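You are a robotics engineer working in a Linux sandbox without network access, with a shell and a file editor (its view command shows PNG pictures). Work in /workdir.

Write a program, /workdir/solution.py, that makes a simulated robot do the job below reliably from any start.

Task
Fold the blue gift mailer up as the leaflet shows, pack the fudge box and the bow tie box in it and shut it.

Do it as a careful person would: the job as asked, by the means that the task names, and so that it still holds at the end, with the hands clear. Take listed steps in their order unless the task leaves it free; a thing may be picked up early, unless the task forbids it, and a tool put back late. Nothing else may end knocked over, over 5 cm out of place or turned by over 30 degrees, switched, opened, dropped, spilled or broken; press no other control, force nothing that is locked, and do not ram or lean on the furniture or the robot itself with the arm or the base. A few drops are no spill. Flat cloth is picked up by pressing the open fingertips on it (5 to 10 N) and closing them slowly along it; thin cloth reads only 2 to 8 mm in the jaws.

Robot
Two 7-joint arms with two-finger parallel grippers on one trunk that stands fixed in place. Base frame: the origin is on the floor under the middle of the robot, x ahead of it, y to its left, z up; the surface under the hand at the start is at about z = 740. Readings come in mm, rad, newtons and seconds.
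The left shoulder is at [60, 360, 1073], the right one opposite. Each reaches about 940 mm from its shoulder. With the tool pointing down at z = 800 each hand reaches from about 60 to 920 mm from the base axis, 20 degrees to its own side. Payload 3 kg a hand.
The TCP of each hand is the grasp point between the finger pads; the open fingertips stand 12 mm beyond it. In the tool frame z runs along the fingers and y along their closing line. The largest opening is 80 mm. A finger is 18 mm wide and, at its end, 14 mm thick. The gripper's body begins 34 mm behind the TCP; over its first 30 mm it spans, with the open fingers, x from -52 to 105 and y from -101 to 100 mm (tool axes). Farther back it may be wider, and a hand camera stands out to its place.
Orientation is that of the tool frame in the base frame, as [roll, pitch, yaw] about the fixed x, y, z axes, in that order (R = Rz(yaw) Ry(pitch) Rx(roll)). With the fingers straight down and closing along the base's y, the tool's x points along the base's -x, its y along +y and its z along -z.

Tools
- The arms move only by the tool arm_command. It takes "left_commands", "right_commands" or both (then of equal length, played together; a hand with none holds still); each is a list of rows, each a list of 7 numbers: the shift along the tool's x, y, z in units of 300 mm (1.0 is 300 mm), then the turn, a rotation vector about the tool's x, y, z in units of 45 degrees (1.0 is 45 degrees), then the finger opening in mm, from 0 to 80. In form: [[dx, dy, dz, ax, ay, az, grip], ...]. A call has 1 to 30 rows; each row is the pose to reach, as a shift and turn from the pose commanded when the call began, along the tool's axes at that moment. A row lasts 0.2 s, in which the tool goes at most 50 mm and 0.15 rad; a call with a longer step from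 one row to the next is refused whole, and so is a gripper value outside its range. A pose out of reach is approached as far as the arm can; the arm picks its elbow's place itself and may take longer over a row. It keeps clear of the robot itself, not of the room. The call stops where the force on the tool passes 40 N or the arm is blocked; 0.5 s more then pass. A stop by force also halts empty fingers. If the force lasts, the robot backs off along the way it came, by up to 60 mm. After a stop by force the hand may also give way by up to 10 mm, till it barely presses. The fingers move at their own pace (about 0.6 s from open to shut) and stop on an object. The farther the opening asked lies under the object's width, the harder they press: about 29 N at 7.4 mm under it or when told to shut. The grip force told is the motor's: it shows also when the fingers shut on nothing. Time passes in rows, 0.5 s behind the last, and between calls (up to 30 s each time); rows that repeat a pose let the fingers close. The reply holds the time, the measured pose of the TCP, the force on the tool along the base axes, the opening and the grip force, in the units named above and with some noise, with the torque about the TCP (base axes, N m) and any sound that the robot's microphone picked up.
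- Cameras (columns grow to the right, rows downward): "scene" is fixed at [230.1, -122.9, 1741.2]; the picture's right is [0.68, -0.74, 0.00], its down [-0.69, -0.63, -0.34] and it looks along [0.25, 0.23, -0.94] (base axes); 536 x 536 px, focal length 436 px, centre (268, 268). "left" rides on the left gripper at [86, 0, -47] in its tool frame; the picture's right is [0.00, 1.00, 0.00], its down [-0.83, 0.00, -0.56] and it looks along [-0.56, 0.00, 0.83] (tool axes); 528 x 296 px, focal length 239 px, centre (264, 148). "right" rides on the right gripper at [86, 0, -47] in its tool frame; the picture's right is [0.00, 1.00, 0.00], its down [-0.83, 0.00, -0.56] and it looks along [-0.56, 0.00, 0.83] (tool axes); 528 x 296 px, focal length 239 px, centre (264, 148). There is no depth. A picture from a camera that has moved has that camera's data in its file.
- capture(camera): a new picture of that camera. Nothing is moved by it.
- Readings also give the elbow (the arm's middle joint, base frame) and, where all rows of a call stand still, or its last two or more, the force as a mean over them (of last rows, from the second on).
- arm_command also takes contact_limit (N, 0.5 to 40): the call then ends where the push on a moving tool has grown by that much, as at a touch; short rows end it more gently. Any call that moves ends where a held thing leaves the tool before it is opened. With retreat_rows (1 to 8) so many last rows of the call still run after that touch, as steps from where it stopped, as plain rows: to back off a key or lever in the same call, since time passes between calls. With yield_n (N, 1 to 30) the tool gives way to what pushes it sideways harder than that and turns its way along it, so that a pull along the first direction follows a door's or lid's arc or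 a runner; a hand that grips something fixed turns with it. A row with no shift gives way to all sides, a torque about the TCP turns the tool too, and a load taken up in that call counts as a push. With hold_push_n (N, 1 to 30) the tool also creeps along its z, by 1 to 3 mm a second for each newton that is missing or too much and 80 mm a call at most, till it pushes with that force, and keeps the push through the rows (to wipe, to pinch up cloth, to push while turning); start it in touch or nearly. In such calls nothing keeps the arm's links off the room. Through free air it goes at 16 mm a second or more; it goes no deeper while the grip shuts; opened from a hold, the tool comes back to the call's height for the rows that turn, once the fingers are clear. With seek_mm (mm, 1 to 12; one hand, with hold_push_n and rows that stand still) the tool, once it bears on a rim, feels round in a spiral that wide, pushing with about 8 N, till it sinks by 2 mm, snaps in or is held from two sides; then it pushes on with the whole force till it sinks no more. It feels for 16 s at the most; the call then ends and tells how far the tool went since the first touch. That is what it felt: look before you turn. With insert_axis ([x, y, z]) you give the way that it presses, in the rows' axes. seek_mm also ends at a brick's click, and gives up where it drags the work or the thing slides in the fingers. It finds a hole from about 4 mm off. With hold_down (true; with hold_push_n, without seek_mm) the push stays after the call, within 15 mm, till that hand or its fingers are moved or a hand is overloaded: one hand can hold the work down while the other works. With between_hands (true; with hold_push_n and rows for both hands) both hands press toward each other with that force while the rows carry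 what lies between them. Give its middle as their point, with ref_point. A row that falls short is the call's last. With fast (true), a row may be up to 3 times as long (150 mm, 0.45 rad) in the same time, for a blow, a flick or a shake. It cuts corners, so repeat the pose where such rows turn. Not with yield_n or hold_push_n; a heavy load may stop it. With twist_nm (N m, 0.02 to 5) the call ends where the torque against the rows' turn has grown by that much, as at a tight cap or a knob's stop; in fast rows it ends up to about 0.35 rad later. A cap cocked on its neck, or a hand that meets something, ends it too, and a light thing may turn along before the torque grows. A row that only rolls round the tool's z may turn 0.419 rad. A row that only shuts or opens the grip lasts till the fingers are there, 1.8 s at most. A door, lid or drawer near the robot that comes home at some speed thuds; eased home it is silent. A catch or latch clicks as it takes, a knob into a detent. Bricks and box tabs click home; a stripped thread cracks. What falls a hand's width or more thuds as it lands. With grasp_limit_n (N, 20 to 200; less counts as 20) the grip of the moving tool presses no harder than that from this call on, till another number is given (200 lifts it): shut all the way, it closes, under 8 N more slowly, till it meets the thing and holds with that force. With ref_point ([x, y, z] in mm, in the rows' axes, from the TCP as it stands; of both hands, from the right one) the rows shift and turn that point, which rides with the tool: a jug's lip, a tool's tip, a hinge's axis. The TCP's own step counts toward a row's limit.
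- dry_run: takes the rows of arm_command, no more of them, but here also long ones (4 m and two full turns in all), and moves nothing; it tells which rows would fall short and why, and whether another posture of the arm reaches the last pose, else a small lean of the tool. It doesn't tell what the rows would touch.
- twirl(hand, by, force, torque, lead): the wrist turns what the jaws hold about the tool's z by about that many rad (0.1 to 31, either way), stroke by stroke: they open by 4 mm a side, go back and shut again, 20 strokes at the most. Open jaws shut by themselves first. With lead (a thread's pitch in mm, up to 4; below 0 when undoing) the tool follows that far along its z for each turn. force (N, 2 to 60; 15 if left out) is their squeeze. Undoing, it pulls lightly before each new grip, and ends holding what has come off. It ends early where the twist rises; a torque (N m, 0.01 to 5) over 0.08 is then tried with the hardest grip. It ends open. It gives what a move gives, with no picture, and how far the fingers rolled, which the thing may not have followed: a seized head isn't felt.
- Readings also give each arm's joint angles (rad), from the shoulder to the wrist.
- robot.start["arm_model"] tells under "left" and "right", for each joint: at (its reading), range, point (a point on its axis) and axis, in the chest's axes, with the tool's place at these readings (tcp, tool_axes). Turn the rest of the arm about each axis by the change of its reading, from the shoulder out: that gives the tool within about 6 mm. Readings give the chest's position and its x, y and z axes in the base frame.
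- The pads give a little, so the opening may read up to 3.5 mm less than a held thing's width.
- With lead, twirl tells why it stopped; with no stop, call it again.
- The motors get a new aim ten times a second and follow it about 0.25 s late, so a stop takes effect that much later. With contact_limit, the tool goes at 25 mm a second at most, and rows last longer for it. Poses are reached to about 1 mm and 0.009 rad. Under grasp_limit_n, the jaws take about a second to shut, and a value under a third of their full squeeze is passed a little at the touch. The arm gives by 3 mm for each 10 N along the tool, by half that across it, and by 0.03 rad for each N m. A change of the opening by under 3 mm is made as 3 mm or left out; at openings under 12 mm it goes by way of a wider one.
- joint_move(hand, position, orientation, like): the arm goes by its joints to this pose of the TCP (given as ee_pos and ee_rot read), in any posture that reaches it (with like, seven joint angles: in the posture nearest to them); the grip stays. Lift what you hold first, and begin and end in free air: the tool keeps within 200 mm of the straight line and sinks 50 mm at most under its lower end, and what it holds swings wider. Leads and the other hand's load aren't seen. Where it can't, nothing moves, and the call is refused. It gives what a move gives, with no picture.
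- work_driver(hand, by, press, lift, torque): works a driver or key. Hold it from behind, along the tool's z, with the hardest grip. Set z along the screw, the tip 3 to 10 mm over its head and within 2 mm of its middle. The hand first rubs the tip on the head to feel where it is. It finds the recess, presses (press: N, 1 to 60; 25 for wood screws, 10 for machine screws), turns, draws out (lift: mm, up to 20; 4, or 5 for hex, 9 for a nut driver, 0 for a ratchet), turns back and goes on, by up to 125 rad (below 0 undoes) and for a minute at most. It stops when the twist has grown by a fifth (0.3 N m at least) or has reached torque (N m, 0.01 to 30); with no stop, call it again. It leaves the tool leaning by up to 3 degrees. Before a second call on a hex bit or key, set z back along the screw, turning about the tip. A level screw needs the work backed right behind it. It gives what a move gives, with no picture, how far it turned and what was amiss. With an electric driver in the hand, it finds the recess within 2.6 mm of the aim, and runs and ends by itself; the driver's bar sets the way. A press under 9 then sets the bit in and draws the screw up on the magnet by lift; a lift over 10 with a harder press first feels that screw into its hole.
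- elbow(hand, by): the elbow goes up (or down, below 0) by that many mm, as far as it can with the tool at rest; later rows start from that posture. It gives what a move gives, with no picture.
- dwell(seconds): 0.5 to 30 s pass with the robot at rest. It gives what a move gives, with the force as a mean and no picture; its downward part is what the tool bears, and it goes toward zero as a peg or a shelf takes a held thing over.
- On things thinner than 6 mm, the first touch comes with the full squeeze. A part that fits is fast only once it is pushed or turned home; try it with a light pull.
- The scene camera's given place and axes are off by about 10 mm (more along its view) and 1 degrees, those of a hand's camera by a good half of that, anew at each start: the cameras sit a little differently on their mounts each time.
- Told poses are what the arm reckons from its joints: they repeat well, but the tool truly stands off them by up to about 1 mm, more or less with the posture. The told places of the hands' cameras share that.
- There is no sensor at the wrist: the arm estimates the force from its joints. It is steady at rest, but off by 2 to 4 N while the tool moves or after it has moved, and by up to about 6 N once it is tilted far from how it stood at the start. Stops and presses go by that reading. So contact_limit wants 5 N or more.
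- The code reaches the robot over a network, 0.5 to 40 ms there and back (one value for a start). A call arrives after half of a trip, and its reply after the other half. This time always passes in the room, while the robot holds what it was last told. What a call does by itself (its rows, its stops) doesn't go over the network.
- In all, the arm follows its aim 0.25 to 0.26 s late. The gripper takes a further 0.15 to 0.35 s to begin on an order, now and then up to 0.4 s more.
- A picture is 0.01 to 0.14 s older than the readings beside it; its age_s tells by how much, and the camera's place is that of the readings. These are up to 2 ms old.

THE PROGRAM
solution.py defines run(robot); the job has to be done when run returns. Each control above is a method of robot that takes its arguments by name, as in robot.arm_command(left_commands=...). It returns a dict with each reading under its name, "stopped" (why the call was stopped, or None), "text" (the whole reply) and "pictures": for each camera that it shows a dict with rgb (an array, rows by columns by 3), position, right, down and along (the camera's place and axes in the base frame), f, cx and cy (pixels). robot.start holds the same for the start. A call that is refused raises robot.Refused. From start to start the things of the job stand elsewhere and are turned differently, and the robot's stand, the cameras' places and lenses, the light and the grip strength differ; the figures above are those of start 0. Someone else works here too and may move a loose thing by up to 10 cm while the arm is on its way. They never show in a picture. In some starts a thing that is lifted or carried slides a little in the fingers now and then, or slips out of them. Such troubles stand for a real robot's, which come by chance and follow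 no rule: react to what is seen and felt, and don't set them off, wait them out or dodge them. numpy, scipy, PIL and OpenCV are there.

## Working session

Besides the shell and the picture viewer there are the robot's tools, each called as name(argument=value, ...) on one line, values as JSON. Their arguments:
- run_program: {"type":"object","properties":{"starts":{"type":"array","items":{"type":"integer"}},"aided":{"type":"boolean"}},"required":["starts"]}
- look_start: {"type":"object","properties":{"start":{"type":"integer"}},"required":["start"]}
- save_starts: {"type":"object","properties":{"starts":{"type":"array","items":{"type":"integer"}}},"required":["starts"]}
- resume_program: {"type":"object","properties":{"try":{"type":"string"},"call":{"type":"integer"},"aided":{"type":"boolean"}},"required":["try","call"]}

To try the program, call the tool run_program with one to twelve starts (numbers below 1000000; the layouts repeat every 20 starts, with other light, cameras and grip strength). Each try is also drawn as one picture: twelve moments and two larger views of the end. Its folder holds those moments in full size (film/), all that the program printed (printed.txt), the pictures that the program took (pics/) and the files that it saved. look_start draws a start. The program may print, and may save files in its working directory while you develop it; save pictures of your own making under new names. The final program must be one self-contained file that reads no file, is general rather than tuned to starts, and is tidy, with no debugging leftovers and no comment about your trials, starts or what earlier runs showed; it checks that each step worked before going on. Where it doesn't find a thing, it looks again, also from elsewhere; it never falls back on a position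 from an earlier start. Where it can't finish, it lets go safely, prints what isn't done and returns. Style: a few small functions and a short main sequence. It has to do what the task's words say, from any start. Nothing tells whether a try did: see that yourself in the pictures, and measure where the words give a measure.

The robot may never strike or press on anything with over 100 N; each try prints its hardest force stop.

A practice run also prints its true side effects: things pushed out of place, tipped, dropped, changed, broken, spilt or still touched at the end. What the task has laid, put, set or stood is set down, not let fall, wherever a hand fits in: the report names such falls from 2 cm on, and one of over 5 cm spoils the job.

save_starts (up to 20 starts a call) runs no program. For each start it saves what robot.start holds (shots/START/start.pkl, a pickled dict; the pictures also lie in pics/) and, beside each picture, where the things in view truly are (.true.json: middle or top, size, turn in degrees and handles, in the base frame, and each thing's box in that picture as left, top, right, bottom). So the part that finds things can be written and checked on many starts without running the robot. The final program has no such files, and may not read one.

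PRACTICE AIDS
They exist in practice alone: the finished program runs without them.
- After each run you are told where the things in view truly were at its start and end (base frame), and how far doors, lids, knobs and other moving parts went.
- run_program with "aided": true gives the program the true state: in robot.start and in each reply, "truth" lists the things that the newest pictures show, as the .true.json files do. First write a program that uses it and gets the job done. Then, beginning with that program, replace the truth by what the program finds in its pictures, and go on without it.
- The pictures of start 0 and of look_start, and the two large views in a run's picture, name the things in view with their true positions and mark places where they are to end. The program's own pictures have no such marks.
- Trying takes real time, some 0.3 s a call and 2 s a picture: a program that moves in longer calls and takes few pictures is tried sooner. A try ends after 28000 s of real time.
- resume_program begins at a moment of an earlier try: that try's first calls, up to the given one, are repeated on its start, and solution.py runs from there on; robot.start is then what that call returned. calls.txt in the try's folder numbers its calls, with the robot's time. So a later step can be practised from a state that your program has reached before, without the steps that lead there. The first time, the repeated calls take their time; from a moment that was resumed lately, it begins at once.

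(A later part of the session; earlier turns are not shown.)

run_program(starts=[0,17,26,23], aided=true)

```text
start 0: the program ran to its end; ended at 932 s after 528 calls; force stops 0; side effects: none; picture: runs/092_start0/film.png
truly, at the start (base frame, mm): blue gift mailer middle [477.0, -78.0, 741.0], turned -117.0 degrees; fudge box middle [532.0, -311.0, 749.0], turned -83.0 degrees; blue gift mailer inside top [480.0, -80.0, 743.0], turned -117.0 degrees; bow tie box middle [506.0, 366.0, 749.0], turned -104.0 degrees; blue gift mailer left inner wall middle [565.0, 95.0, 741.0], turned to 0.0 degrees (shut 90.0, open 0.0); blue gift mailer right lid wing middle [585.0, -251.0, 741.0], turned to 0.0 degrees (shut 90.0, open 0.0); blue gift mailer left wall top middle [549.0, 65.0, 741.0], turned to 0.0 degrees (shut 90.0, open 0.0); blue gift mailer left outer wall middle [533.0, 34.0, 741.0], turned to -0.0 degrees (shut 90.0, open 0.0); blue gift mailer lid middle [632.0, -157.0, 741.0], turned to -0.0 degrees (shut 90.0, open 0.0); blue gift mailer right back ear middle [502.0, -220.0, 741.0], turned to 0.0 degrees (shut 90.0, open 0.0); blue gift mailer left front ear middle [452.0, 64.0, 741.0], turned to -0.0 degrees (shut 90.0, open 0.0); blue gift mailer tuck flap middle [706.0, -194.0, 741.0], turned to 0.0 degrees (shut 90.0, open 0.0); blue gift mailer back wall middle [555.0, -118.0, 741.0], turned to -0.0 degrees (shut 90.0, open 0.0); blue gift mailer left back ear middle [606.0, -15.0, 741.0], turned to 0.0 degrees (shut 90.0, open 0.0); blue gift mailer right outer wall middle [420.0, -189.0, 741.0], turned to -0.0 degrees (shut 90.0, open 0.0); blue gift mailer right wall top middle [404.0, -220.0, 741.0], turned to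 0.0 degrees (shut 90.0, open 0.0)
truly, at the end (base frame, mm): blue gift mailer right wall top middle [447.0, -96.0, 805.0], turned to 88.2 degrees (shut 90.0, open 0.0); blue gift mailer left wall top middle [454.0, 85.0, 805.0], turned to 88.0 degrees (shut 90.0, open 0.0); blue gift mailer right lid wing middle [449.0, -88.0, 779.0], turned to 89.1 degrees (shut 90.0, open 0.0); blue gift mailer right outer wall middle [447.0, -99.0, 773.0], turned to 89.6 degrees (shut 90.0, open 0.0); blue gift mailer right inner wall middle [447.0, -92.0, 774.0], turned to 91.2 degrees (shut 90.0, open 0.0); blue gift mailer left lid wing middle [454.0, 77.0, 779.0], turned to 89.1 degrees (shut 90.0, open 0.0); blue gift mailer left outer wall middle [454.0, 88.0, 773.0], turned to 89.6 degrees (shut 90.0, open 0.0); blue gift mailer left inner wall middle [453.0, 81.0, 774.0], turned to 91.3 degrees (shut 90.0, open 0.0); blue gift mailer lid middle [451.0, -5.0, 802.0], turned to 91.3 degrees (shut 90.0, open 0.0); blue gift mailer front wall middle [394.0, -3.0, 773.0], turned to 89.3 degrees (shut 90.0, open 0.0); blue gift mailer tuck flap middle [397.0, -3.0, 772.0], turned to 88.3 degrees (shut 90.0, open 0.0); blue gift mailer back wall middle [506.0, -7.0, 773.0], turned to 91.1 degrees (shut 90.0, open 0.0)
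truly, parts that move: blue gift mailer left inner wall turns from 90 (shut) to 0 (open) degrees: 0 at the start, 0 to 130.7 on the way, 91.3 at the end; blue gift mailer right lid wing turns from 90 (shut) to 0 (open) degrees: 0 at the start, -3.9 to 148.9 on the way, 89.1 at the end; blue gift mailer left wall top turns from 90 (shut) to 0 (open) degrees: 0 at the start, -0.5 to 89.4 on the way, 88 at the end; blue gift mailer left outer wall turns from 90 (shut) to 0 (open) degrees: -0 at the start, -0 to 90.5 on the way, 89.6 at the end; blue gift mailer lid turns from 90 (shut) to 0 (open) degrees: -0 at the start, -112.9 to 91.3 on the way, 91.3 at the end; blue gift mailer right back ear turns from 90 (shut) to 0 (open) degrees: 0 at the start, -1.1 to 130.5 on the way, 89.5 at the end; blue gift mailer left front ear turns from 90 (shut) to 0 (open) degrees: -0 at the start, -6.5 to 138.4 on the way, 89.5 at the end; blue gift mailer tuck flap turns from 90 (shut) to 0 (open) degrees: 0 at the start, -0.7 to 116.4 on the way, 88.3 at the end
done

start 17: the program ran to its end; ended at 1052 s after 778 calls; force stops 0; side effects: none; picture: runs/092_start17/film.png
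truly, at the start (base frame, mm): blue gift mailer middle [572.0, -14.0, 741.0], turned -75.0 degrees; fudge box middle [664.0, -316.0, 749.0], turned 167.0 degrees; blue gift mailer inside top [576.0, -13.0, 743.0], turned -75.0 degrees; bow tie box middle [611.0, 401.0, 749.0], turned -5.0 degrees; blue gift mailer right wall top middle [613.0, -169.0, 741.0], turned to 0.0 degrees (shut 90.0, open 0.0); blue gift mailer right inner wall middle [622.0, -202.0, 741.0], turned to 0.0 degrees (shut 90.0, open 0.0); blue gift mailer right outer wall middle [604.0, -135.0, 741.0], turned to -0.0 degrees (shut 90.0, open 0.0); blue gift mailer right front ear middle [518.0, -147.0, 741.0], turned to -0.0 degrees (shut 90.0, open 0.0); blue gift mailer right back ear middle [685.0, -103.0, 741.0], turned to 0.0 degrees (shut 90.0, open 0.0); blue gift mailer left inner wall middle [523.0, 174.0, 741.0], turned to 0.0 degrees (shut 90.0, open 0.0); blue gift mailer left wall top middle [531.0, 141.0, 741.0], turned to 0.0 degrees (shut 90.0, open 0.0); blue gift mailer front wall middle [487.0, -36.0, 741.0], turned to 0.0 degrees (shut 90.0, open 0.0); blue gift mailer left back ear middle [627.0, 119.0, 741.0], turned to 0.0 degrees (shut 90.0, open 0.0); blue gift mailer back wall middle [657.0, 9.0, 741.0], turned to -0.0 degrees (shut 90.0, open 0.0); blue gift mailer right lid wing middle [768.0, -71.0, 741.0], turned to 0.0 degrees (shut 90.0, open 0.0); blue gift mailer left outer wall middle [540.0, 107.0, 741.0], turned to -0.0 degrees (shut 90.0, open 0.0)
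truly, at the end (base frame, mm): blue gift mailer middle [535.0, -55.0, 741.0], turned -100.0 degrees; fudge box middle [540.0, -409.0, 749.0], turned 180.0 degrees; blue gift mailer inside top [539.0, -56.0, 743.0], turned -100.0 degrees; blue gift mailer left wall top middle [552.0, 34.0, 804.0], turned to 90.7 degrees (shut 90.0, open 0.0); blue gift mailer right wall top middle [519.0, -144.0, 805.0], turned to 88.8 degrees (shut 90.0, open 0.0); blue gift mailer left lid wing middle [649.0, 10.0, 845.0], turned to 84.7 degrees (shut 90.0, open 0.0); blue gift mailer left outer wall middle [552.0, 37.0, 773.0], turned to 89.6 degrees (shut 90.0, open 0.0); blue gift mailer left inner wall middle [551.0, 30.0, 773.0], turned to 88.7 degrees (shut 90.0, open 0.0); blue gift mailer right lid wing middle [619.0, -156.0, 845.0], turned to 84.7 degrees (shut 90.0, open 0.0); blue gift mailer right outer wall middle [518.0, -147.0, 773.0], turned to 89.6 degrees (shut 90.0, open 0.0); blue gift mailer right inner wall middle [519.0, -140.0, 774.0], turned to 90.6 degrees (shut 90.0, open 0.0); blue gift mailer lid middle [641.0, -74.0, 824.0], turned to -69.5 degrees (shut 90.0, open 0.0); blue gift mailer front wall middle [479.0, -44.0, 773.0], turned to 89.4 degrees (shut 90.0, open 0.0); blue gift mailer back wall middle [591.0, -65.0, 773.0], turned to 89.9 degrees (shut 90.0, open 0.0); blue gift mailer tuck flap middle [695.0, -84.0, 871.0], turned to 62.6 degrees (shut 90.0, open 0.0)
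truly, parts that move: blue gift mailer right wall top turns from 90 (shut) to 0 (open) degrees: 0 at the start, -0.7 to 89.9 on the way, 88.8 at the end; blue gift mailer right inner wall turns from 90 (shut) to 0 (open) degrees: 0 at the start, 0 to 122.5 on the way, 90.6 at the end; blue gift mailer right outer wall turns from 90 (shut) to 0 (open) degrees: -0 at the start, -0 to 93.8 on the way, 89.6 at the end; blue gift mailer right front ear turns from 90 (shut) to 0 (open) degrees: -0 at the start, -5.9 to 140.5 on the way, 89.5 at the end; blue gift mailer right back ear turns from 90 (shut) to 0 (open) degrees: 0 at the start, -1.1 to 133.6 on the way, 89.5 at the end; blue gift mailer left inner wall turns from 90 (shut) to 0 (open) degrees: 0 at the start, 0 to 104 on the way, 88.7 at the end; blue gift mailer left wall top turns from 90 (shut) to 0 (open) degrees: 0 at the start, -0.9 to 98.8 on the way, 90.7 at the end; blue gift mailer front wall turns from 90 (shut) to 0 (open) degrees: 0 at the start, -0.1 to 138.9 on the way, 89.4 at the end
Trouble while trying to lay the blank straight: the fudge box does not stay in one place
Trouble while trying to pack the fudge box: the fudge box does not stay in one place
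Trouble while trying to pack the fudge box: the fudge box does not stay in one place
Trouble while trying to pack the fudge box: the fudge box does not stay in one place
Trouble while trying to pack the fudge box: the fudge box does not stay in one place
Stopped: could not pack the fudge box

start 26: the program ran to its end; ended at 940 s after 545 calls; force stops 1, the hardest at 40 N; side effects: none; picture: runs/092_start26/film.png
truly, at the start (base frame, mm): blue gift mailer middle [523.0, 156.0, 741.0], turned -112.0 degrees; fudge box middle [493.0, -289.0, 749.0], turned -62.0 degrees; blue gift mailer inside top [526.0, 154.0, 743.0], turned -112.0 degrees; bow tie box middle [500.0, 454.0, 749.0], turned -113.0 degrees; blue gift mailer right lid wing middle [646.0, -7.0, 741.0], turned to 0.0 degrees (shut 90.0, open 0.0); blue gift mailer right back ear middle [561.0, 17.0, 741.0], turned to 0.0 degrees (shut 90.0, open 0.0); blue gift mailer tuck flap middle [762.0, 61.0, 741.0], turned to 0.0 degrees (shut 90.0, open 0.0); blue gift mailer left inner wall middle [594.0, 336.0, 741.0], turned to 0.0 degrees (shut 90.0, open 0.0); blue gift mailer lid middle [685.0, 91.0, 741.0], turned to -0.0 degrees (shut 90.0, open 0.0); blue gift mailer left wall top middle [582.0, 304.0, 741.0], turned to 0.0 degrees (shut 90.0, open 0.0); blue gift mailer left outer wall middle [569.0, 272.0, 741.0], turned to -0.0 degrees (shut 90.0, open 0.0); blue gift mailer left front ear middle [485.0, 295.0, 741.0], turned to -0.0 degrees (shut 90.0, open 0.0); blue gift mailer right inner wall middle [451.0, -25.0, 741.0], turned to 0.0 degrees (shut 90.0, open 0.0); blue gift mailer right wall top middle [464.0, 7.0, 741.0], turned to 0.0 degrees (shut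 90.0, open 0.0); blue gift mailer right outer wall middle [477.0, 40.0, 741.0], turned to -0.0 degrees (shut 90.0, open 0.0); blue gift mailer back wall middle [605.0, 123.0, 741.0], turned to -0.0 degrees (shut 90.0, open 0.0)
truly, at the end (base frame, mm): blue gift mailer left wall top middle [464.0, 92.0, 805.0], turned to 89.4 degrees (shut 90.0, open 0.0); blue gift mailer right wall top middle [469.0, -88.0, 805.0], turned to 89.0 degrees (shut 90.0, open 0.0); blue gift mailer left lid wing middle [465.0, 85.0, 780.0], turned to 89.0 degrees (shut 90.0, open 0.0); blue gift mailer right lid wing middle [470.0, -80.0, 780.0], turned to 89.0 degrees (shut 90.0, open 0.0); blue gift mailer left outer wall middle [464.0, 96.0, 773.0], turned to 89.6 degrees (shut 90.0, open 0.0); blue gift mailer right outer wall middle [470.0, -91.0, 773.0], turned to 89.6 degrees (shut 90.0, open 0.0); blue gift mailer left inner wall middle [464.0, 89.0, 774.0], turned to 89.9 degrees (shut 90.0, open 0.0); blue gift mailer right inner wall middle [469.0, -84.0, 774.0], turned to 90.4 degrees (shut 90.0, open 0.0); blue gift mailer lid middle [467.0, 2.0, 803.0], turned to 90.6 degrees (shut 90.0, open 0.0); blue gift mailer tuck flap middle [413.0, 1.0, 773.0], turned to 89.0 degrees (shut 90.0, open 0.0); blue gift mailer front wall middle [410.0, 0.0, 773.0], turned to 89.2 degrees (shut 90.0, open 0.0); blue gift mailer back wall middle [522.0, 4.0, 773.0], turned to 91.2 degrees (shut 90.0, open 0.0)
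truly, parts that move: blue gift mailer right lid wing turns from 90 (shut) to 0 (open) degrees: 0 at the start, -3.5 to 150 on the way, 89 at the end; blue gift mailer right back ear turns from 90 (shut) to 0 (open) degrees: 0 at the start, -1.1 to 132.5 on the way, 89.5 at the end; blue gift mailer tuck flap turns from 90 (shut) to 0 (open) degrees: 0 at the start, -1.1 to 115.7 on the way, 89 at the end; blue gift mailer left inner wall turns from 90 (shut) to 0 (open) degrees: 0 at the start, 0 to 109.4 on the way, 89.9 at the end; blue gift mailer lid turns from 90 (shut) to 0 (open) degrees: -0 at the start, -112.5 to 90.6 on the way, 90.6 at the end; blue gift mailer left wall top turns from 90 (shut) to 0 (open) degrees: 0 at the start, -0.5 to 99.2 on the way, 89.4 at the end; blue gift mailer left outer wall turns from 90 (shut) to 0 (open) degrees: -0 at the start, -0 to 90.4 on the way, 89.6 at the end; blue gift mailer left front ear turns from 90 (shut) to 0 (open) degrees: -0 at the start, -5.9 to 136.9 on the way, 89.5 at the end
done

start 23: the program ran to its end; ended at 204 s after 175 calls; force stops 4, the hardest at 46 N; side effects: none; picture: runs/092_start23/film.png
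truly, at the start (base frame, mm): blue gift mailer middle [424.0, -82.0, 741.0], turned -76.0 degrees; fudge box middle [415.0, -450.0, 749.0], turned 57.0 degrees; blue gift mailer inside top [428.0, -81.0, 743.0], turned -76.0 degrees; bow tie box middle [388.0, 256.0, 749.0], turned 179.0 degrees; blue gift mailer right inner wall middle [470.0, -270.0, 741.0], turned to 0.0 degrees (shut 90.0, open 0.0); blue gift mailer right wall top middle [462.0, -237.0, 741.0], turned to 0.0 degrees (shut 90.0, open 0.0); blue gift mailer left outer wall middle [394.0, 39.0, 741.0], turned to -0.0 degrees (shut 90.0, open 0.0); blue gift mailer left wall top middle [386.0, 73.0, 741.0], turned to 0.0 degrees (shut 90.0, open 0.0); blue gift mailer left inner wall middle [377.0, 106.0, 741.0], turned to 0.0 degrees (shut 90.0, open 0.0); blue gift mailer left back ear middle [480.0, 50.0, 741.0], turned to 0.0 degrees (shut 90.0, open 0.0); blue gift mailer right outer wall middle [454.0, -203.0, 741.0], turned to -0.0 degrees (shut 90.0, open 0.0); blue gift mailer left front ear middle [312.0, 9.0, 741.0], turned to -0.0 degrees (shut 90.0, open 0.0); blue gift mailer right front ear middle [367.0, -214.0, 741.0], turned to -0.0 degrees (shut 90.0, open 0.0); blue gift mailer right back ear middle [536.0, -173.0, 741.0], turned to 0.0 degrees (shut 90.0, open 0.0); blue gift mailer back wall middle [509.0, -61.0, 741.0], turned to -0.0 degrees (shut 90.0, open 0.0); blue gift mailer left lid wing middle [568.0, 62.0, 741.0], turned to 0.0 degrees (shut 90.0, open 0.0)
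truly, at the end (base frame, mm): blue gift mailer middle [427.0, -81.0, 742.0], turned -76.0 degrees; fudge box middle [415.0, -450.0, 749.0], turned 57.0 degrees; blue gift mailer inside top [430.0, -80.0, 743.0], turned -76.0 degrees; bow tie box middle [441.0, 342.0, 749.0], turned 180.0 degrees; blue gift mailer right inner wall middle [473.0, -269.0, 742.0], turned to -0.0 degrees (shut 90.0, open 0.0); blue gift mailer right wall top middle [465.0, -236.0, 742.0], turned to 0.2 degrees (shut 90.0, open 0.0); blue gift mailer right front ear middle [370.0, -214.0, 742.0], turned to 0.0 degrees (shut 90.0, open 0.0); blue gift mailer right outer wall middle [457.0, -202.0, 742.0], turned to -0.0 degrees (shut 90.0, open 0.0); blue gift mailer right back ear middle [538.0, -172.0, 742.0], turned to 0.0 degrees (shut 90.0, open 0.0); blue gift mailer left inner wall middle [380.0, 107.0, 742.0], turned to 0.0 degrees (shut 90.0, open 0.0); blue gift mailer front wall middle [341.0, -102.0, 742.0], turned to 0.0 degrees (shut 90.0, open 0.0); blue gift mailer left wall top middle [388.0, 74.0, 742.0], turned to 0.0 degrees (shut 90.0, open 0.0); blue gift mailer left outer wall middle [396.0, 40.0, 742.0], turned to -0.0 degrees (shut 90.0, open 0.0); blue gift mailer left back ear middle [483.0, 51.0, 742.0], turned to 0.0 degrees (shut 90.0, open 0.0); blue gift mailer back wall middle [512.0, -60.0, 742.0], turned to -0.0 degrees (shut 90.0, open 0.0); blue gift mailer right lid wing middle [622.0, -141.0, 742.0], turned to 0.0 degrees (shut 90.0, open 0.0)
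truly, parts that move: blue gift mailer right inner wall turns from 90 (shut) to 0 (open) degrees: 0 at the start, 0 to 0 on the way, -0 at the end; blue gift mailer right wall top turns from 90 (shut) to 0 (open) degrees: 0 at the start, 0 to 0.2 on the way, 0.2 at the end; blue gift mailer left outer wall turns from 90 (shut) to 0 (open) degrees: -0 at the start, -0 to -0 on the way, -0 at the end; blue gift mailer left wall top turns from 90 (shut) to 0 (open) degrees: 0 at the start, 0 to 0 on the way, 0 at the end; blue gift mailer left inner wall turns from 90 (shut) to 0 (open) degrees: 0 at the start, 0 to 0 on the way, 0 at the end; blue gift mailer left back ear turns from 90 (shut) to 0 (open) degrees: 0 at the start, 0 to 0 on the way, 0 at the end; blue gift mailer right outer wall turns from 90 (shut) to 0 (open) degrees: -0 at the start, -0 to -0 on the way, -0 at the end; blue gift mailer left front ear turns from 90 (shut) to 0 (open) degrees: -0 at the start, -0 to -0 on the way, 0 at the end
Trouble while trying to lay the blank straight: stopped in row 4 (left hand): the force on the tool passed its limit at 44 N (the readings are from after the stop); the commanded pose is now the measured one
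Trouble while trying to lay the blank straight: stopped in row 3 (left hand): the force on the tool passed its limit at 46 N (the readings are from after the stop); the commanded pose is now the measured one
Trouble while trying to lay the blank straight: stopped in row 3 (left hand): the force on the tool passed its limit at 43 N (the readings are from after the stop); the commanded pose is now the measured one
Trouble while trying to lay the blank straight: stopped in row 3 (left hand): the force on the tool passed its limit at 46 N (the readings are from after the stop); the commanded pose is now the measured one
Stopped: could not lay the blank straight
```

```bash
cd /workdir && python3 lg.py 092; cat > hm.py <<'E'
import sys,re,glob
for f in sorted(sum((glob.glob(f'/workdir/runs/{r}*/log.txt') for r in sys.argv[1:]),[])):
    o=[]
    for l in open(f):
        m=re.search(r'# \d+ (push|clamp_wall)',l)
        if m:
            w=[x for x in re.findall(r'([lr])\[.*?\]w([\d.]+)g\d+z([\d.]+)',l) if float(x[2])<36]
            if w: o.append(f"{w[0][0] if m[1][0]=='c' else ''}{float(w[0][1]):.0f}/{float(w[0][2]):.0f}"+'*'*l.count('click'))
    print(f.split('/')[-2],*o)
E
python3 hm.py 092
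```

```text
092_start0 bench [450.  -0.  -0.] 0:48 1:99 2:124 3:148 4:180 5:212 6:225 7:247 8:305 9:347 10:374 11:401 12:429 13:456 14:480 15:504 16:528 | err [(-1.3, 1.7), (-0.7, 2.2), (-0.5, 0.4)] misfit 0.04
092_start17 bench [522. -55. -12.] 0!:70 0:129 1:182 2:206 3:231 4:263 5:295 6:308 7:330 8:390 9:433 10:461 11:488 12:516 13!:579 13!:642 13!:705 13!:768 | err [(-0.1, 2.5), (0.2, 1.6), (-0.4, 0.7)] misfit 0.02
    # 51 find:552<pick_up:666<set_aside:688 l[1, 0, 0]w80.1g0z269.4 r[0, 3, 1]w80.1g0z269.9 
    TROUBLE the fudge box does not stay in one place 
    [572.0, -14.0] 15 t0
    look 70 [0.01] err [1.3, 1.4, -0.1] [572.0, -14.0] 15 t0  | off:
    # 560 find:552<pick_up:666<pack:1076 l[2, 2, -2]w79.8g0z269.9 r[2, -1, -1]w80.1g0z269.6 
    TROUBLE the fudge box does not stay in one place 
    [535.0, -55.0] -10 t0 fr=89 Lli=89 Lwi=85 Lwa=90 Lri=91 Rli=91 Rwi=85 Rwa=90 Rri=89
    look 579 [0.0] err [2.2, 0.9, -0.4] [535.0, -55.0] -10 t0 ba=90 fr=89 Lfe=90 Lli=89 Lwi=85 Lwa=90 Lri=91 li=-70 Rli=91 Rwi=85 Rwa=90 Rri=89 fl=63 | off: fr+3
    # 623 find:552<pick_up:666<pack:1076 l[0, 2, -1]w79.8g0z270.1 r[1, 2, -1]w80.1g0z269.7 
    TROUBLE the fudge box does not stay in one place 
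    [535.0, -55.0] -10 t0 fr=89 Lli=89 Lwi=85 Lwa=90 Lri=91 Rli=91 Rwi=85 Rwa=90 Rri=89
    look 642 [0.0] err [2.0, 0.7, -0.4] [535.0, -55.0] -10 t0 ba=90 fr=89 Lfe=90 Lli=89 Lwi=85 Lwa=90 Lri=91 li=-70 Rli=91 Rwi=85 Rwa=90 Rri=89 fl=63 | off: fr+4
    # 686 find:552<pick_up:666<pack:1076 l[0, 2, -2]w79.8g0z270.0 r[3, -1, -3]w80.1g0z269.7 
    TROUBLE the fudge box does not stay in one place 
    [535.0, -55.0] -10 t0 fr=89 Lli=89 Lwi=85 Lwa=90 Lri=91 Rli=91 Rwi=85 Rwa=90 Rri=89
    look 705 [0.01] err [2.2, 0.9, -0.4] [535.0, -55.0] -10 t0 ba=90 fr=89 Lfe=90 Lli=89 Lwi=85 Lwa=90 Lri=91 li=-70 Rli=91 Rwi=85 Rwa=90 Rri=89 fl=63 | off: fr+3
    # 749 find:552<pick_up:666<pack:1076 l[1, 2, 0]w79.8g0z270.2 r[2, 0, 0]w80.1g0z269.9 
    TROUBLE the fudge box does not stay in one place 
    [535.0, -55.0] -10 t0 fr=89 Lli=89 Lwi=85 Lwa=90 Lri=91 Rli=91 Rwi=85 Rwa=90 Rri=89
    look 768 [0.0] err [2.2, 0.7, -0.4] [535.0, -55.0] -10 t0 ba=90 fr=89 Lfe=90 Lli=89 Lwi=85 Lwa=90 Lri=91 li=-70 Rli=91 Rwi=85 Rwa=90 Rri=89 fl=63 | off: fr+3
    STEP 13 pack the fudge box FAILED call 768 t 1035 
    STOPPED could not pack the fudge box 
    
092_start23 bench [425.  -0.  -0.] 0!:57 0!:93 0!:129 0!:165 | err [(-0.6, 1.6), (-0.4, 0.8), (-0.3, -0.2)] misfit 0.02
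    # 38 slide_blank:711<make_room:730 l[0, 0, 0]w3.2g0z1.6 r[-1, -1, 0]w2.3g0z0.9  stopped in row 4 (left hand): the force on the tool passed its limit a 
    TROUBLE stopped in row 4 (left hand): the force on the tool passed its limit at 44 N (the readings are from after the stop); the commanded pose is now 
    [424.0, -82.0] 14 t0
    look 57 [0.02] err [1.6, 0.7, -0.2] [424.0, -82.0] 14 t0  | off:
    # 74 slide_blank:712<make_room:730 l[-1, 2, 3]w2.1g0z1.4 r[-1, -1, -1]w2.1g0z1.0  stopped in row 3 (left hand): the force on the tool passed its limit 
    TROUBLE stopped in row 3 (left hand): the force on the tool passed its limit at 46 N (the readings are from after the stop); the commanded pose is now 
    [424.0, -82.0] 14 t0
    look 93 [0.02] err [1.4, 0.8, -0.2] [424.0, -82.0] 14 t0  | off:
    # 110 slide_blank:712<make_room:730 l[-1, 1, 0]w2.3g0z1.3 r[-2, -1, -1]w3.4g0z1.0  stopped in row 3 (left hand): the force on the tool passed its limi 
    TROUBLE stopped in row 3 (left hand): the force on the tool passed its limit at 43 N (the readings are from after the stop); the commanded pose is now 
    [424.0, -82.0] 14 t0
    look 129 [0.02] err [1.2, 0.7, -0.3] [425.0, -82.0] 14 t0  | off:
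    # 146 slide_blank:712<make_room:730 l[0, 1, 0]w3.4g0z1.5 r[-1, -1, -1]w4.0g0z0.8  stopped in row 3 (left hand): the force on the tool passed its limit 
    TROUBLE stopped in row 3 (left hand): the force on the tool passed its limit at 46 N (the readings are from after the stop); the commanded pose is now 
    [425.0, -82.0] 14 t0
    look 165 [0.02] err [0.6, 0.4, -0.2] [427.0, -81.0] 14 t0  | off:
    STEP 0 lay the blank straight FAILED call 165 t 189 
    STOPPED could not lay the blank straight 
    
092_start26 bench [450.  -0.  -0.] 0:55 1:106 2:130 3:155 4:187 5:219 6:232 7:255 8:314 9:359 10:387 11:415 12:443 13:470 14:497 15:521 16:545 | err [(-1.2, 1.9), (-0.4, 1.8), (-0.8, 0.5)] misfit 0.03
092_start0 r11/29 10/21** 10/21 20/21 l11/26 10/21** 11/20 20/20
092_start17 r11/27 10/21** 11/20 20/20 l20/30 l10/28 10/19** 10/19 20/19
092_start23
092_start26 r14/30 r10/27 10/20** 11/20 20/20 l20/31 l18/30 l10/29 10/20** 11/20 19/20
```

```bash
cd /workdir && wc -l final/*.py && cat final/a.py final/b.py
```

```text
  151 final/a.py
  158 final/b.py
  173 final/c.py
  250 final/d.py
   71 final/dev.py
  282 final/e.py
  196 final/f.py
 1281 total
"""Fold the gift mailer, pack the fudge box and the bow tie box in it, and shut it.

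Lengths are in mm, angles in degrees and speeds in mm a row. The mailer's frame has its
origin on the table under the middle of the floor panel, x toward the lid and y to the left.
A crease springs back to a little over half of the angle it was held at, so every fold is
bent well past its place and held there for a moment.
"""
import re
from collections import namedtuple

import cv2
import numpy as np
from scipy.ndimage import map_coordinates
from scipy.optimize import least_squares
from scipy.spatial import cKDTree
from scipy.spatial.transform import Rotation

TABLE = 740.0
TIP = 12.0                      # from the TCP to the fingertips
HALF_CARD = 1.5
SET_SECONDS = 4.0               # how long a fold is held
WORK_ROOM = 305.0               # what the hands need to either side of the mailer
PACK_X = 2.0                    # where the boxes go in the tray
X, Y, Z = np.eye(3)
HANDS = ('left', 'right')
SIDE = {'left': 1, 'right': -1}
OTHER = {'left': 'right', 'right': 'left'}

Pose = namedtuple('Pose', 'p R grip')


class Stuck(Exception):
    """A step cannot go on."""


# ---------------------------------------------------------------- geometry

def cs(angle):
    return np.cos(np.radians(angle)), np.sin(np.radians(angle))


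def turn(axis, angle):
    return cv2.Rodrigues(np.radians(angle) * np.asarray(axis, float))[0]


def rotvec(R):
    return Rotation.from_matrix(R).as_rotvec()


def tool(spin=0, lean_x=0, lean_y=0):
    """Fingers down, spun about the vertical, with the wrist leaning toward +x and +y."""
    return turn(X, -lean_y) @ turn(Y, lean_x) @ turn(Z, spin) @ np.diag([-1.0, 1.0, -1.0])


class Frame:
    """A place and a heading on the table."""

    def __init__(self, x, y, yaw=0.0):
        self.place = np.array([x, y, yaw], float)
        self.origin = np.array([x, y, TABLE])
        self.R = turn(Z, yaw)

    def world(self, points):
        return np.asarray(points, float) @ self.R.T + self.origin

    def local(self, points):
        return (points - self.origin) @ self.R

    def pose(self, point, R, grip, part=(0, 0, 0)):
        """The pose that puts a part of the hand (tool axes, from between the tips) at a point."""
        R = self.R @ R
        return Pose(self.world(point) - R @ (TIP * Z + part), R, grip)

    def finger(self, point, R, grip, side, out=0, back=0):
        """The same for the pad's end of the finger on that side, or a spot out and back from it."""
        return self.pose(point, R, grip, (0, np.sign(side @ R[:, 1]) * (grip / 2 + out), -back))

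    def swung(self, pose, hinge_x, angle):
        """A pose turned about a cross hinge of the floor, its top going toward +x."""
        hinge, Q = self.world([hinge_x, 0, HALF_CARD]), turn(self.R @ Y, angle)
        return Pose(hinge + Q @ (pose.p - hinge), Q @ pose.R, pose.grip)


# ---------------------------------------------------------------- the mailer's cut

FLOOR_X, FLOOR_Y, WALL, LID, FLAP, WING = 56.6, 93.3, 62.8, 109.4, 56.7, 52.0
EAR_Y, LID_Y, BLANK_Y = 89.8, 82.0, 223.0
Panel = namedtuple('Panel', 'parent pivot axis corners')


def cut_panels():
    """The panels of the flat blank, each after the one it is hinged to.

    Corners lie in the middle of the card, but the front wall's in the face that is seen when it is up.
    """
    def panel(parent, pivot, axis, corners, face=HALF_CARD):
        return Panel(parent, np.array([*pivot, HALF_CARD]), axis, np.array([(x, y, face) for x, y in corners]))

    def mirrored(half):
        return half + [(x, -y) for x, y in reversed(half)]

    panels = {
        'floor': panel(None, (FLOOR_X, 0), Y, mirrored([(-56.6, 93.3), (56.6, 93.3)])),
        'front': panel('floor', (-FLOOR_X, 0), Y, mirrored([(-56.6, 89.8), (-119.4, 89.8)]), face=-0.8),
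        'back': panel('floor', (FLOOR_X, 0), -Y, mirrored([(56.6, 89.8), (119.4, 89.8)])),
        'lid': panel('back', (119.4, 0), -Y, mirrored([(119.4, 82), (228.8, 82)])),
        'flap': panel('lid', (228.8, 0), -Y, mirrored([(228.8, 76), (265, 76), (279, 70), (285.5, 56)])),
    }
    ear = [(58.5, 89.8), (58.5, 140), (102, 140), (115.5, 117), (117.5, 89.8)]
    wing = [(121.5, 82), (127, 97), (134, 108), (146, 120), (168, 134), (204, 134), (221, 82)]
    for side, s in SIDE.items():
        for name, parent, corners in (
                ('front ear', 'front', [(-x, y) for x, y in ear]),
                ('back ear', 'back', ear),
                ('wing', 'lid', wing),
                ('wall', 'floor', [(-57.5, 93.3), (57.5, 93.3), (57.5, 156.2), (-57.5, 156.2)]),
                ('rim', f'{side} wall', [(-54, 156.2), (54, 156.2), (54, 163.2), (-54, 163.2)]),
                ('liner', f'{side} rim', [(-53.5, 163.2), (53.5, 163.2), (50.5, 223), (-50.5, 223)])):
            panels[f'{side} {name}'] = panel(parent, (0, s * corners[0][1]), s * X,
                                             [(x, s * y) for x, y in corners])
    return panels


PANELS = cut_panels()


class Mailer(Frame):
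    """Where the mailer lies and how far each of its hinges is folded."""

    def __init__(self, place, angles=None):
        super().__init__(*place)
        self.angles = {**dict.fromkeys(PANELS, 0.0), **(angles or {})}

    def faces(self):
        """Each panel's corners in the base frame."""
        moves, faces = {None: (self.R, self.origin)}, []
        for name, panel in PANELS.items():
            R, t = moves[panel.parent]
            Q = R @ turn(panel.axis, self.angles[name])
            moves[name] = Q, t + (R - Q) @ panel.pivot
            faces.append(panel.corners @ Q.T + moves[name][1])
        return faces

    def samples(self):
        """Points spread over all panels."""
        return np.vstack([corners.mean(0) + k * (rim - corners.mean(0))
                          for corners in self.faces()
                          for k, rim in ((0.4, corners), (0.85, corners),
                                         (0.85, (corners + np.roll(corners, 1, 0)) / 2))])


# ---------------------------------------------------------------- arms

def arm_points(model, angles):
    """The tool's place and axes and a point of each joint, from the chest."""
    R, t, points = np.eye(3), np.zeros(3), []
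    for at, point, axis, angle in zip(model['at'], model['point'], model['axis'], angles):
        points.append(R @ point + t)
        Q = R @ turn(axis, np.degrees(angle - at))
        R, t = Q, t + (R - Q) @ point
    return R @ model['tcp'] + t, R @ np.transpose(model['tool_axes']), points


def arm_angles(model, side, p, R, swivel):
    """Joint angles for a pose, with the elbow swung outward from straight up by the swivel."""
    low, high = np.transpose(model['range']) + [[0.1], [-0.1]]
    low[5] = 0.2
    low[:2], high[0] = ((-2.7, 0.05), 2.7) if swivel > 20 else ((-1.4, -1.5), 1.4)

    def miss(angles):
        tcp, axes, points = arm_points(model, angles)
        along, elbow = points[4] - points[0], points[3] - points[0]
        along = along / np.linalg.norm(along)
        up = Z - along * along[2]
        swung = np.arctan2(side * elbow @ np.cross(up, along), elbow @ up)
        return np.r_[(tcp - p) / 50, 3 * rotvec(axes.T @ R), swung - np.radians(swivel)]

    guesses = [[-swivel / 70, 0.3 + swivel / 100, swivel / 50, 2.2, wrist, 0.9, roll]
               for wrist in (-1.3, 1.3) for roll in (-2, 0.5)]
    return min((least_squares(miss, guess, bounds=(low, high), max_nfev=30) for guess in guesses),
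               key=lambda fit: fit.cost).x


class Arms:
    """Moves the hands through poses in the base frame."""

    def __init__(self, robot):
        self.robot, self.reply = robot, robot.start
        self.models = robot.start['arm_model']
        self.aim = {hand: self.pose(hand) for hand in HANDS}
        self.clicks = 0

    def pose(self, hand):
        R = Rotation.from_euler('xyz', self.reply[f'{hand}_ee_rot']).as_matrix()
        return Pose(np.array(self.reply[f'{hand}_ee_pos']), R, np.clip(self.reply[f'{hand}_width'], 0, 80))

    def load(self, hand):
        return self.reply[f'{hand}_force'][2]

    def sync(self, *hands):
        for hand in hands:
            self.aim[hand] = self.pose(hand)._replace(grip=self.aim[hand].grip)

    def send(self, rows, **options):
        """Play up to 30 poses a hand in one call."""
        for hand, poses in rows.items():
            p, R, _ = self.aim[hand]
            options[f'{hand}_commands'] = [
                np.r_[(row.p - p) @ R / 300, rotvec(R.T @ row.R) / np.radians(45), row.grip].tolist()
                for row in poses]
        self.reply = self.robot.arm_command(**options)
        self.clicks += str(self.reply.get('heard')).count('click')
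        for hand, poses in rows.items():
            self.aim[hand] = poses[-1]
        if self.reply['stopped']:
            self.sync(*HANDS)

    def rows(self, paths, speed, rate):
        """The paths cut into rows of at most that length and turn (rad), in step with each other."""
        rows = {hand: [self.aim[hand]] for hand in paths}
        for goals in zip(*paths.values()):
            legs = [(rows[hand], rows[hand][-1], goal) for hand, goal in zip(paths, goals)]
            count = int(np.ceil(max(max(1, np.linalg.norm(b.p - a.p) / speed,
                                        np.linalg.norm(rotvec(a.R.T @ b.R)) / rate)
                                    for _, a, b in legs) - 1e-6))
            for poses, a, b in legs:
                poses += [Pose(a.p + k * (b.p - a.p), a.R @ turn(rotvec(a.R.T @ b.R), np.degrees(k)), b.grip)
                          for k in np.arange(1, count + 1) / count]
        return {hand: poses[1:] for hand, poses in rows.items()}

    def lags(self, hand):
        now, aim = self.pose(hand), self.aim[hand]
        return np.linalg.norm(now.p - aim.p) > 14 or np.linalg.norm(rotvec(now.R.T @ aim.R)) > 0.09

    def move(self, paths, speed=45, rate=0.14, hold=0, carrying=False):
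        """Move one hand or both along their poses, and stay at the last for some rows.

        Card that slides off the pads ends a call like a dropped load, so such a stop only
        counts while carrying.
        """
        rows = {hand: poses + poses[-1:] * hold for hand, poses in self.rows(paths, speed, rate).items()}
        while any(rows.values()):
            self.send({hand: poses[:30] for hand, poses in rows.items()})
            stop = self.reply['stopped']
            slid = re.search(r'row (\d+).*left the tool', stop or '')
            if stop and (carrying or not slid):
                raise Stuck(stop)
            if any(map(self.lags, rows)):
                raise Stuck('a hand fell short of its aim')
            rows = {hand: poses[max(int(slid[1]) - 1, 1) if slid else 30:] for hand, poses in rows.items()}

    def go(self, hand, poses, **pace):
        self.move({hand: poses}, **pace)

    def approach(self, hand, poses, speed=30):
        """Move through free air, so that the next move starts from where the hand truly is."""
        self.go(hand, poses, speed=speed)
        self.sync(hand)

    def shift(self, hand, by, **pace):
        self.go(hand, [self.aim[hand]._replace(p=self.aim[hand].p + by)], **pace)

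    def grip(self, hand, opening):
        """Set the fingers and tell the opening they reach."""
        self.send({hand: [self.aim[hand]._replace(grip=opening)] * 4})
        return self.pose(hand).grip

    def bear(self, hand, force, zero, step=6.0):
        """Sink until the hand presses down with that force."""
        lowest = self.aim[hand].p[2] - 20
        while (missing := force - (self.load(hand) - zero)) > 2:
            if self.aim[hand].p[2] < lowest:
                raise Stuck('nothing bears the hand')
            self.shift(hand, -np.clip(0.35 * missing, 1, step) * Z, speed=2.5, hold=1)

    def push(self, hand, force, grip, rocks):
        """Press with the palm while rocking through those angles."""
        p, R, _ = self.aim[hand]
        self.send({hand: [Pose(p, R @ turn(Y, angle), grip) for angle in rocks]},
                  hold_push_n=force, ref_point=[0, 0, -34])
        self.sync(hand)

    def wait(self, seconds):
        self.reply = self.robot.dwell(seconds=seconds)

    def posture(self, hand, pose, swivel):
        """Go to a place in free air and take up the pose there with a chosen elbow."""
        self.go(hand, [pose._replace(R=self.aim[hand].R)])
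        angles = arm_angles(self.models[hand], SIDE[hand], pose.p - self.reply['chest position'], pose.R, swivel)
        self.reply = self.robot.joint_move(hand=hand, position=pose.p.tolist(), like=angles.tolist(),
                                           orientation=Rotation.from_matrix(pose.R).as_euler('xyz').tolist())
        self.sync(hand)

    def bend_wrist(self, hand):
        """Lower the elbow if the wrist is nearly straight, where it would follow poorly."""
        if self.reply[f'{hand}_joint angles'][5] < 0.7:
            self.reply = self.robot.elbow(hand=hand, by=-120.0)
            self.sync(hand)

    def let_go(self, hand, opening=0, back=110):
        """Take the load off, open the fingers at least that far and draw the hand back."""
        self.shift(hand, 3 * Z, speed=3)
        if opening > self.aim[hand].grip:
            self.grip(hand, opening)
        self.shift(hand, 12 * Z, speed=5)
        self.shift(hand, -back * self.aim[hand].R[:, 2], speed=25)
        self.sync(hand)
```

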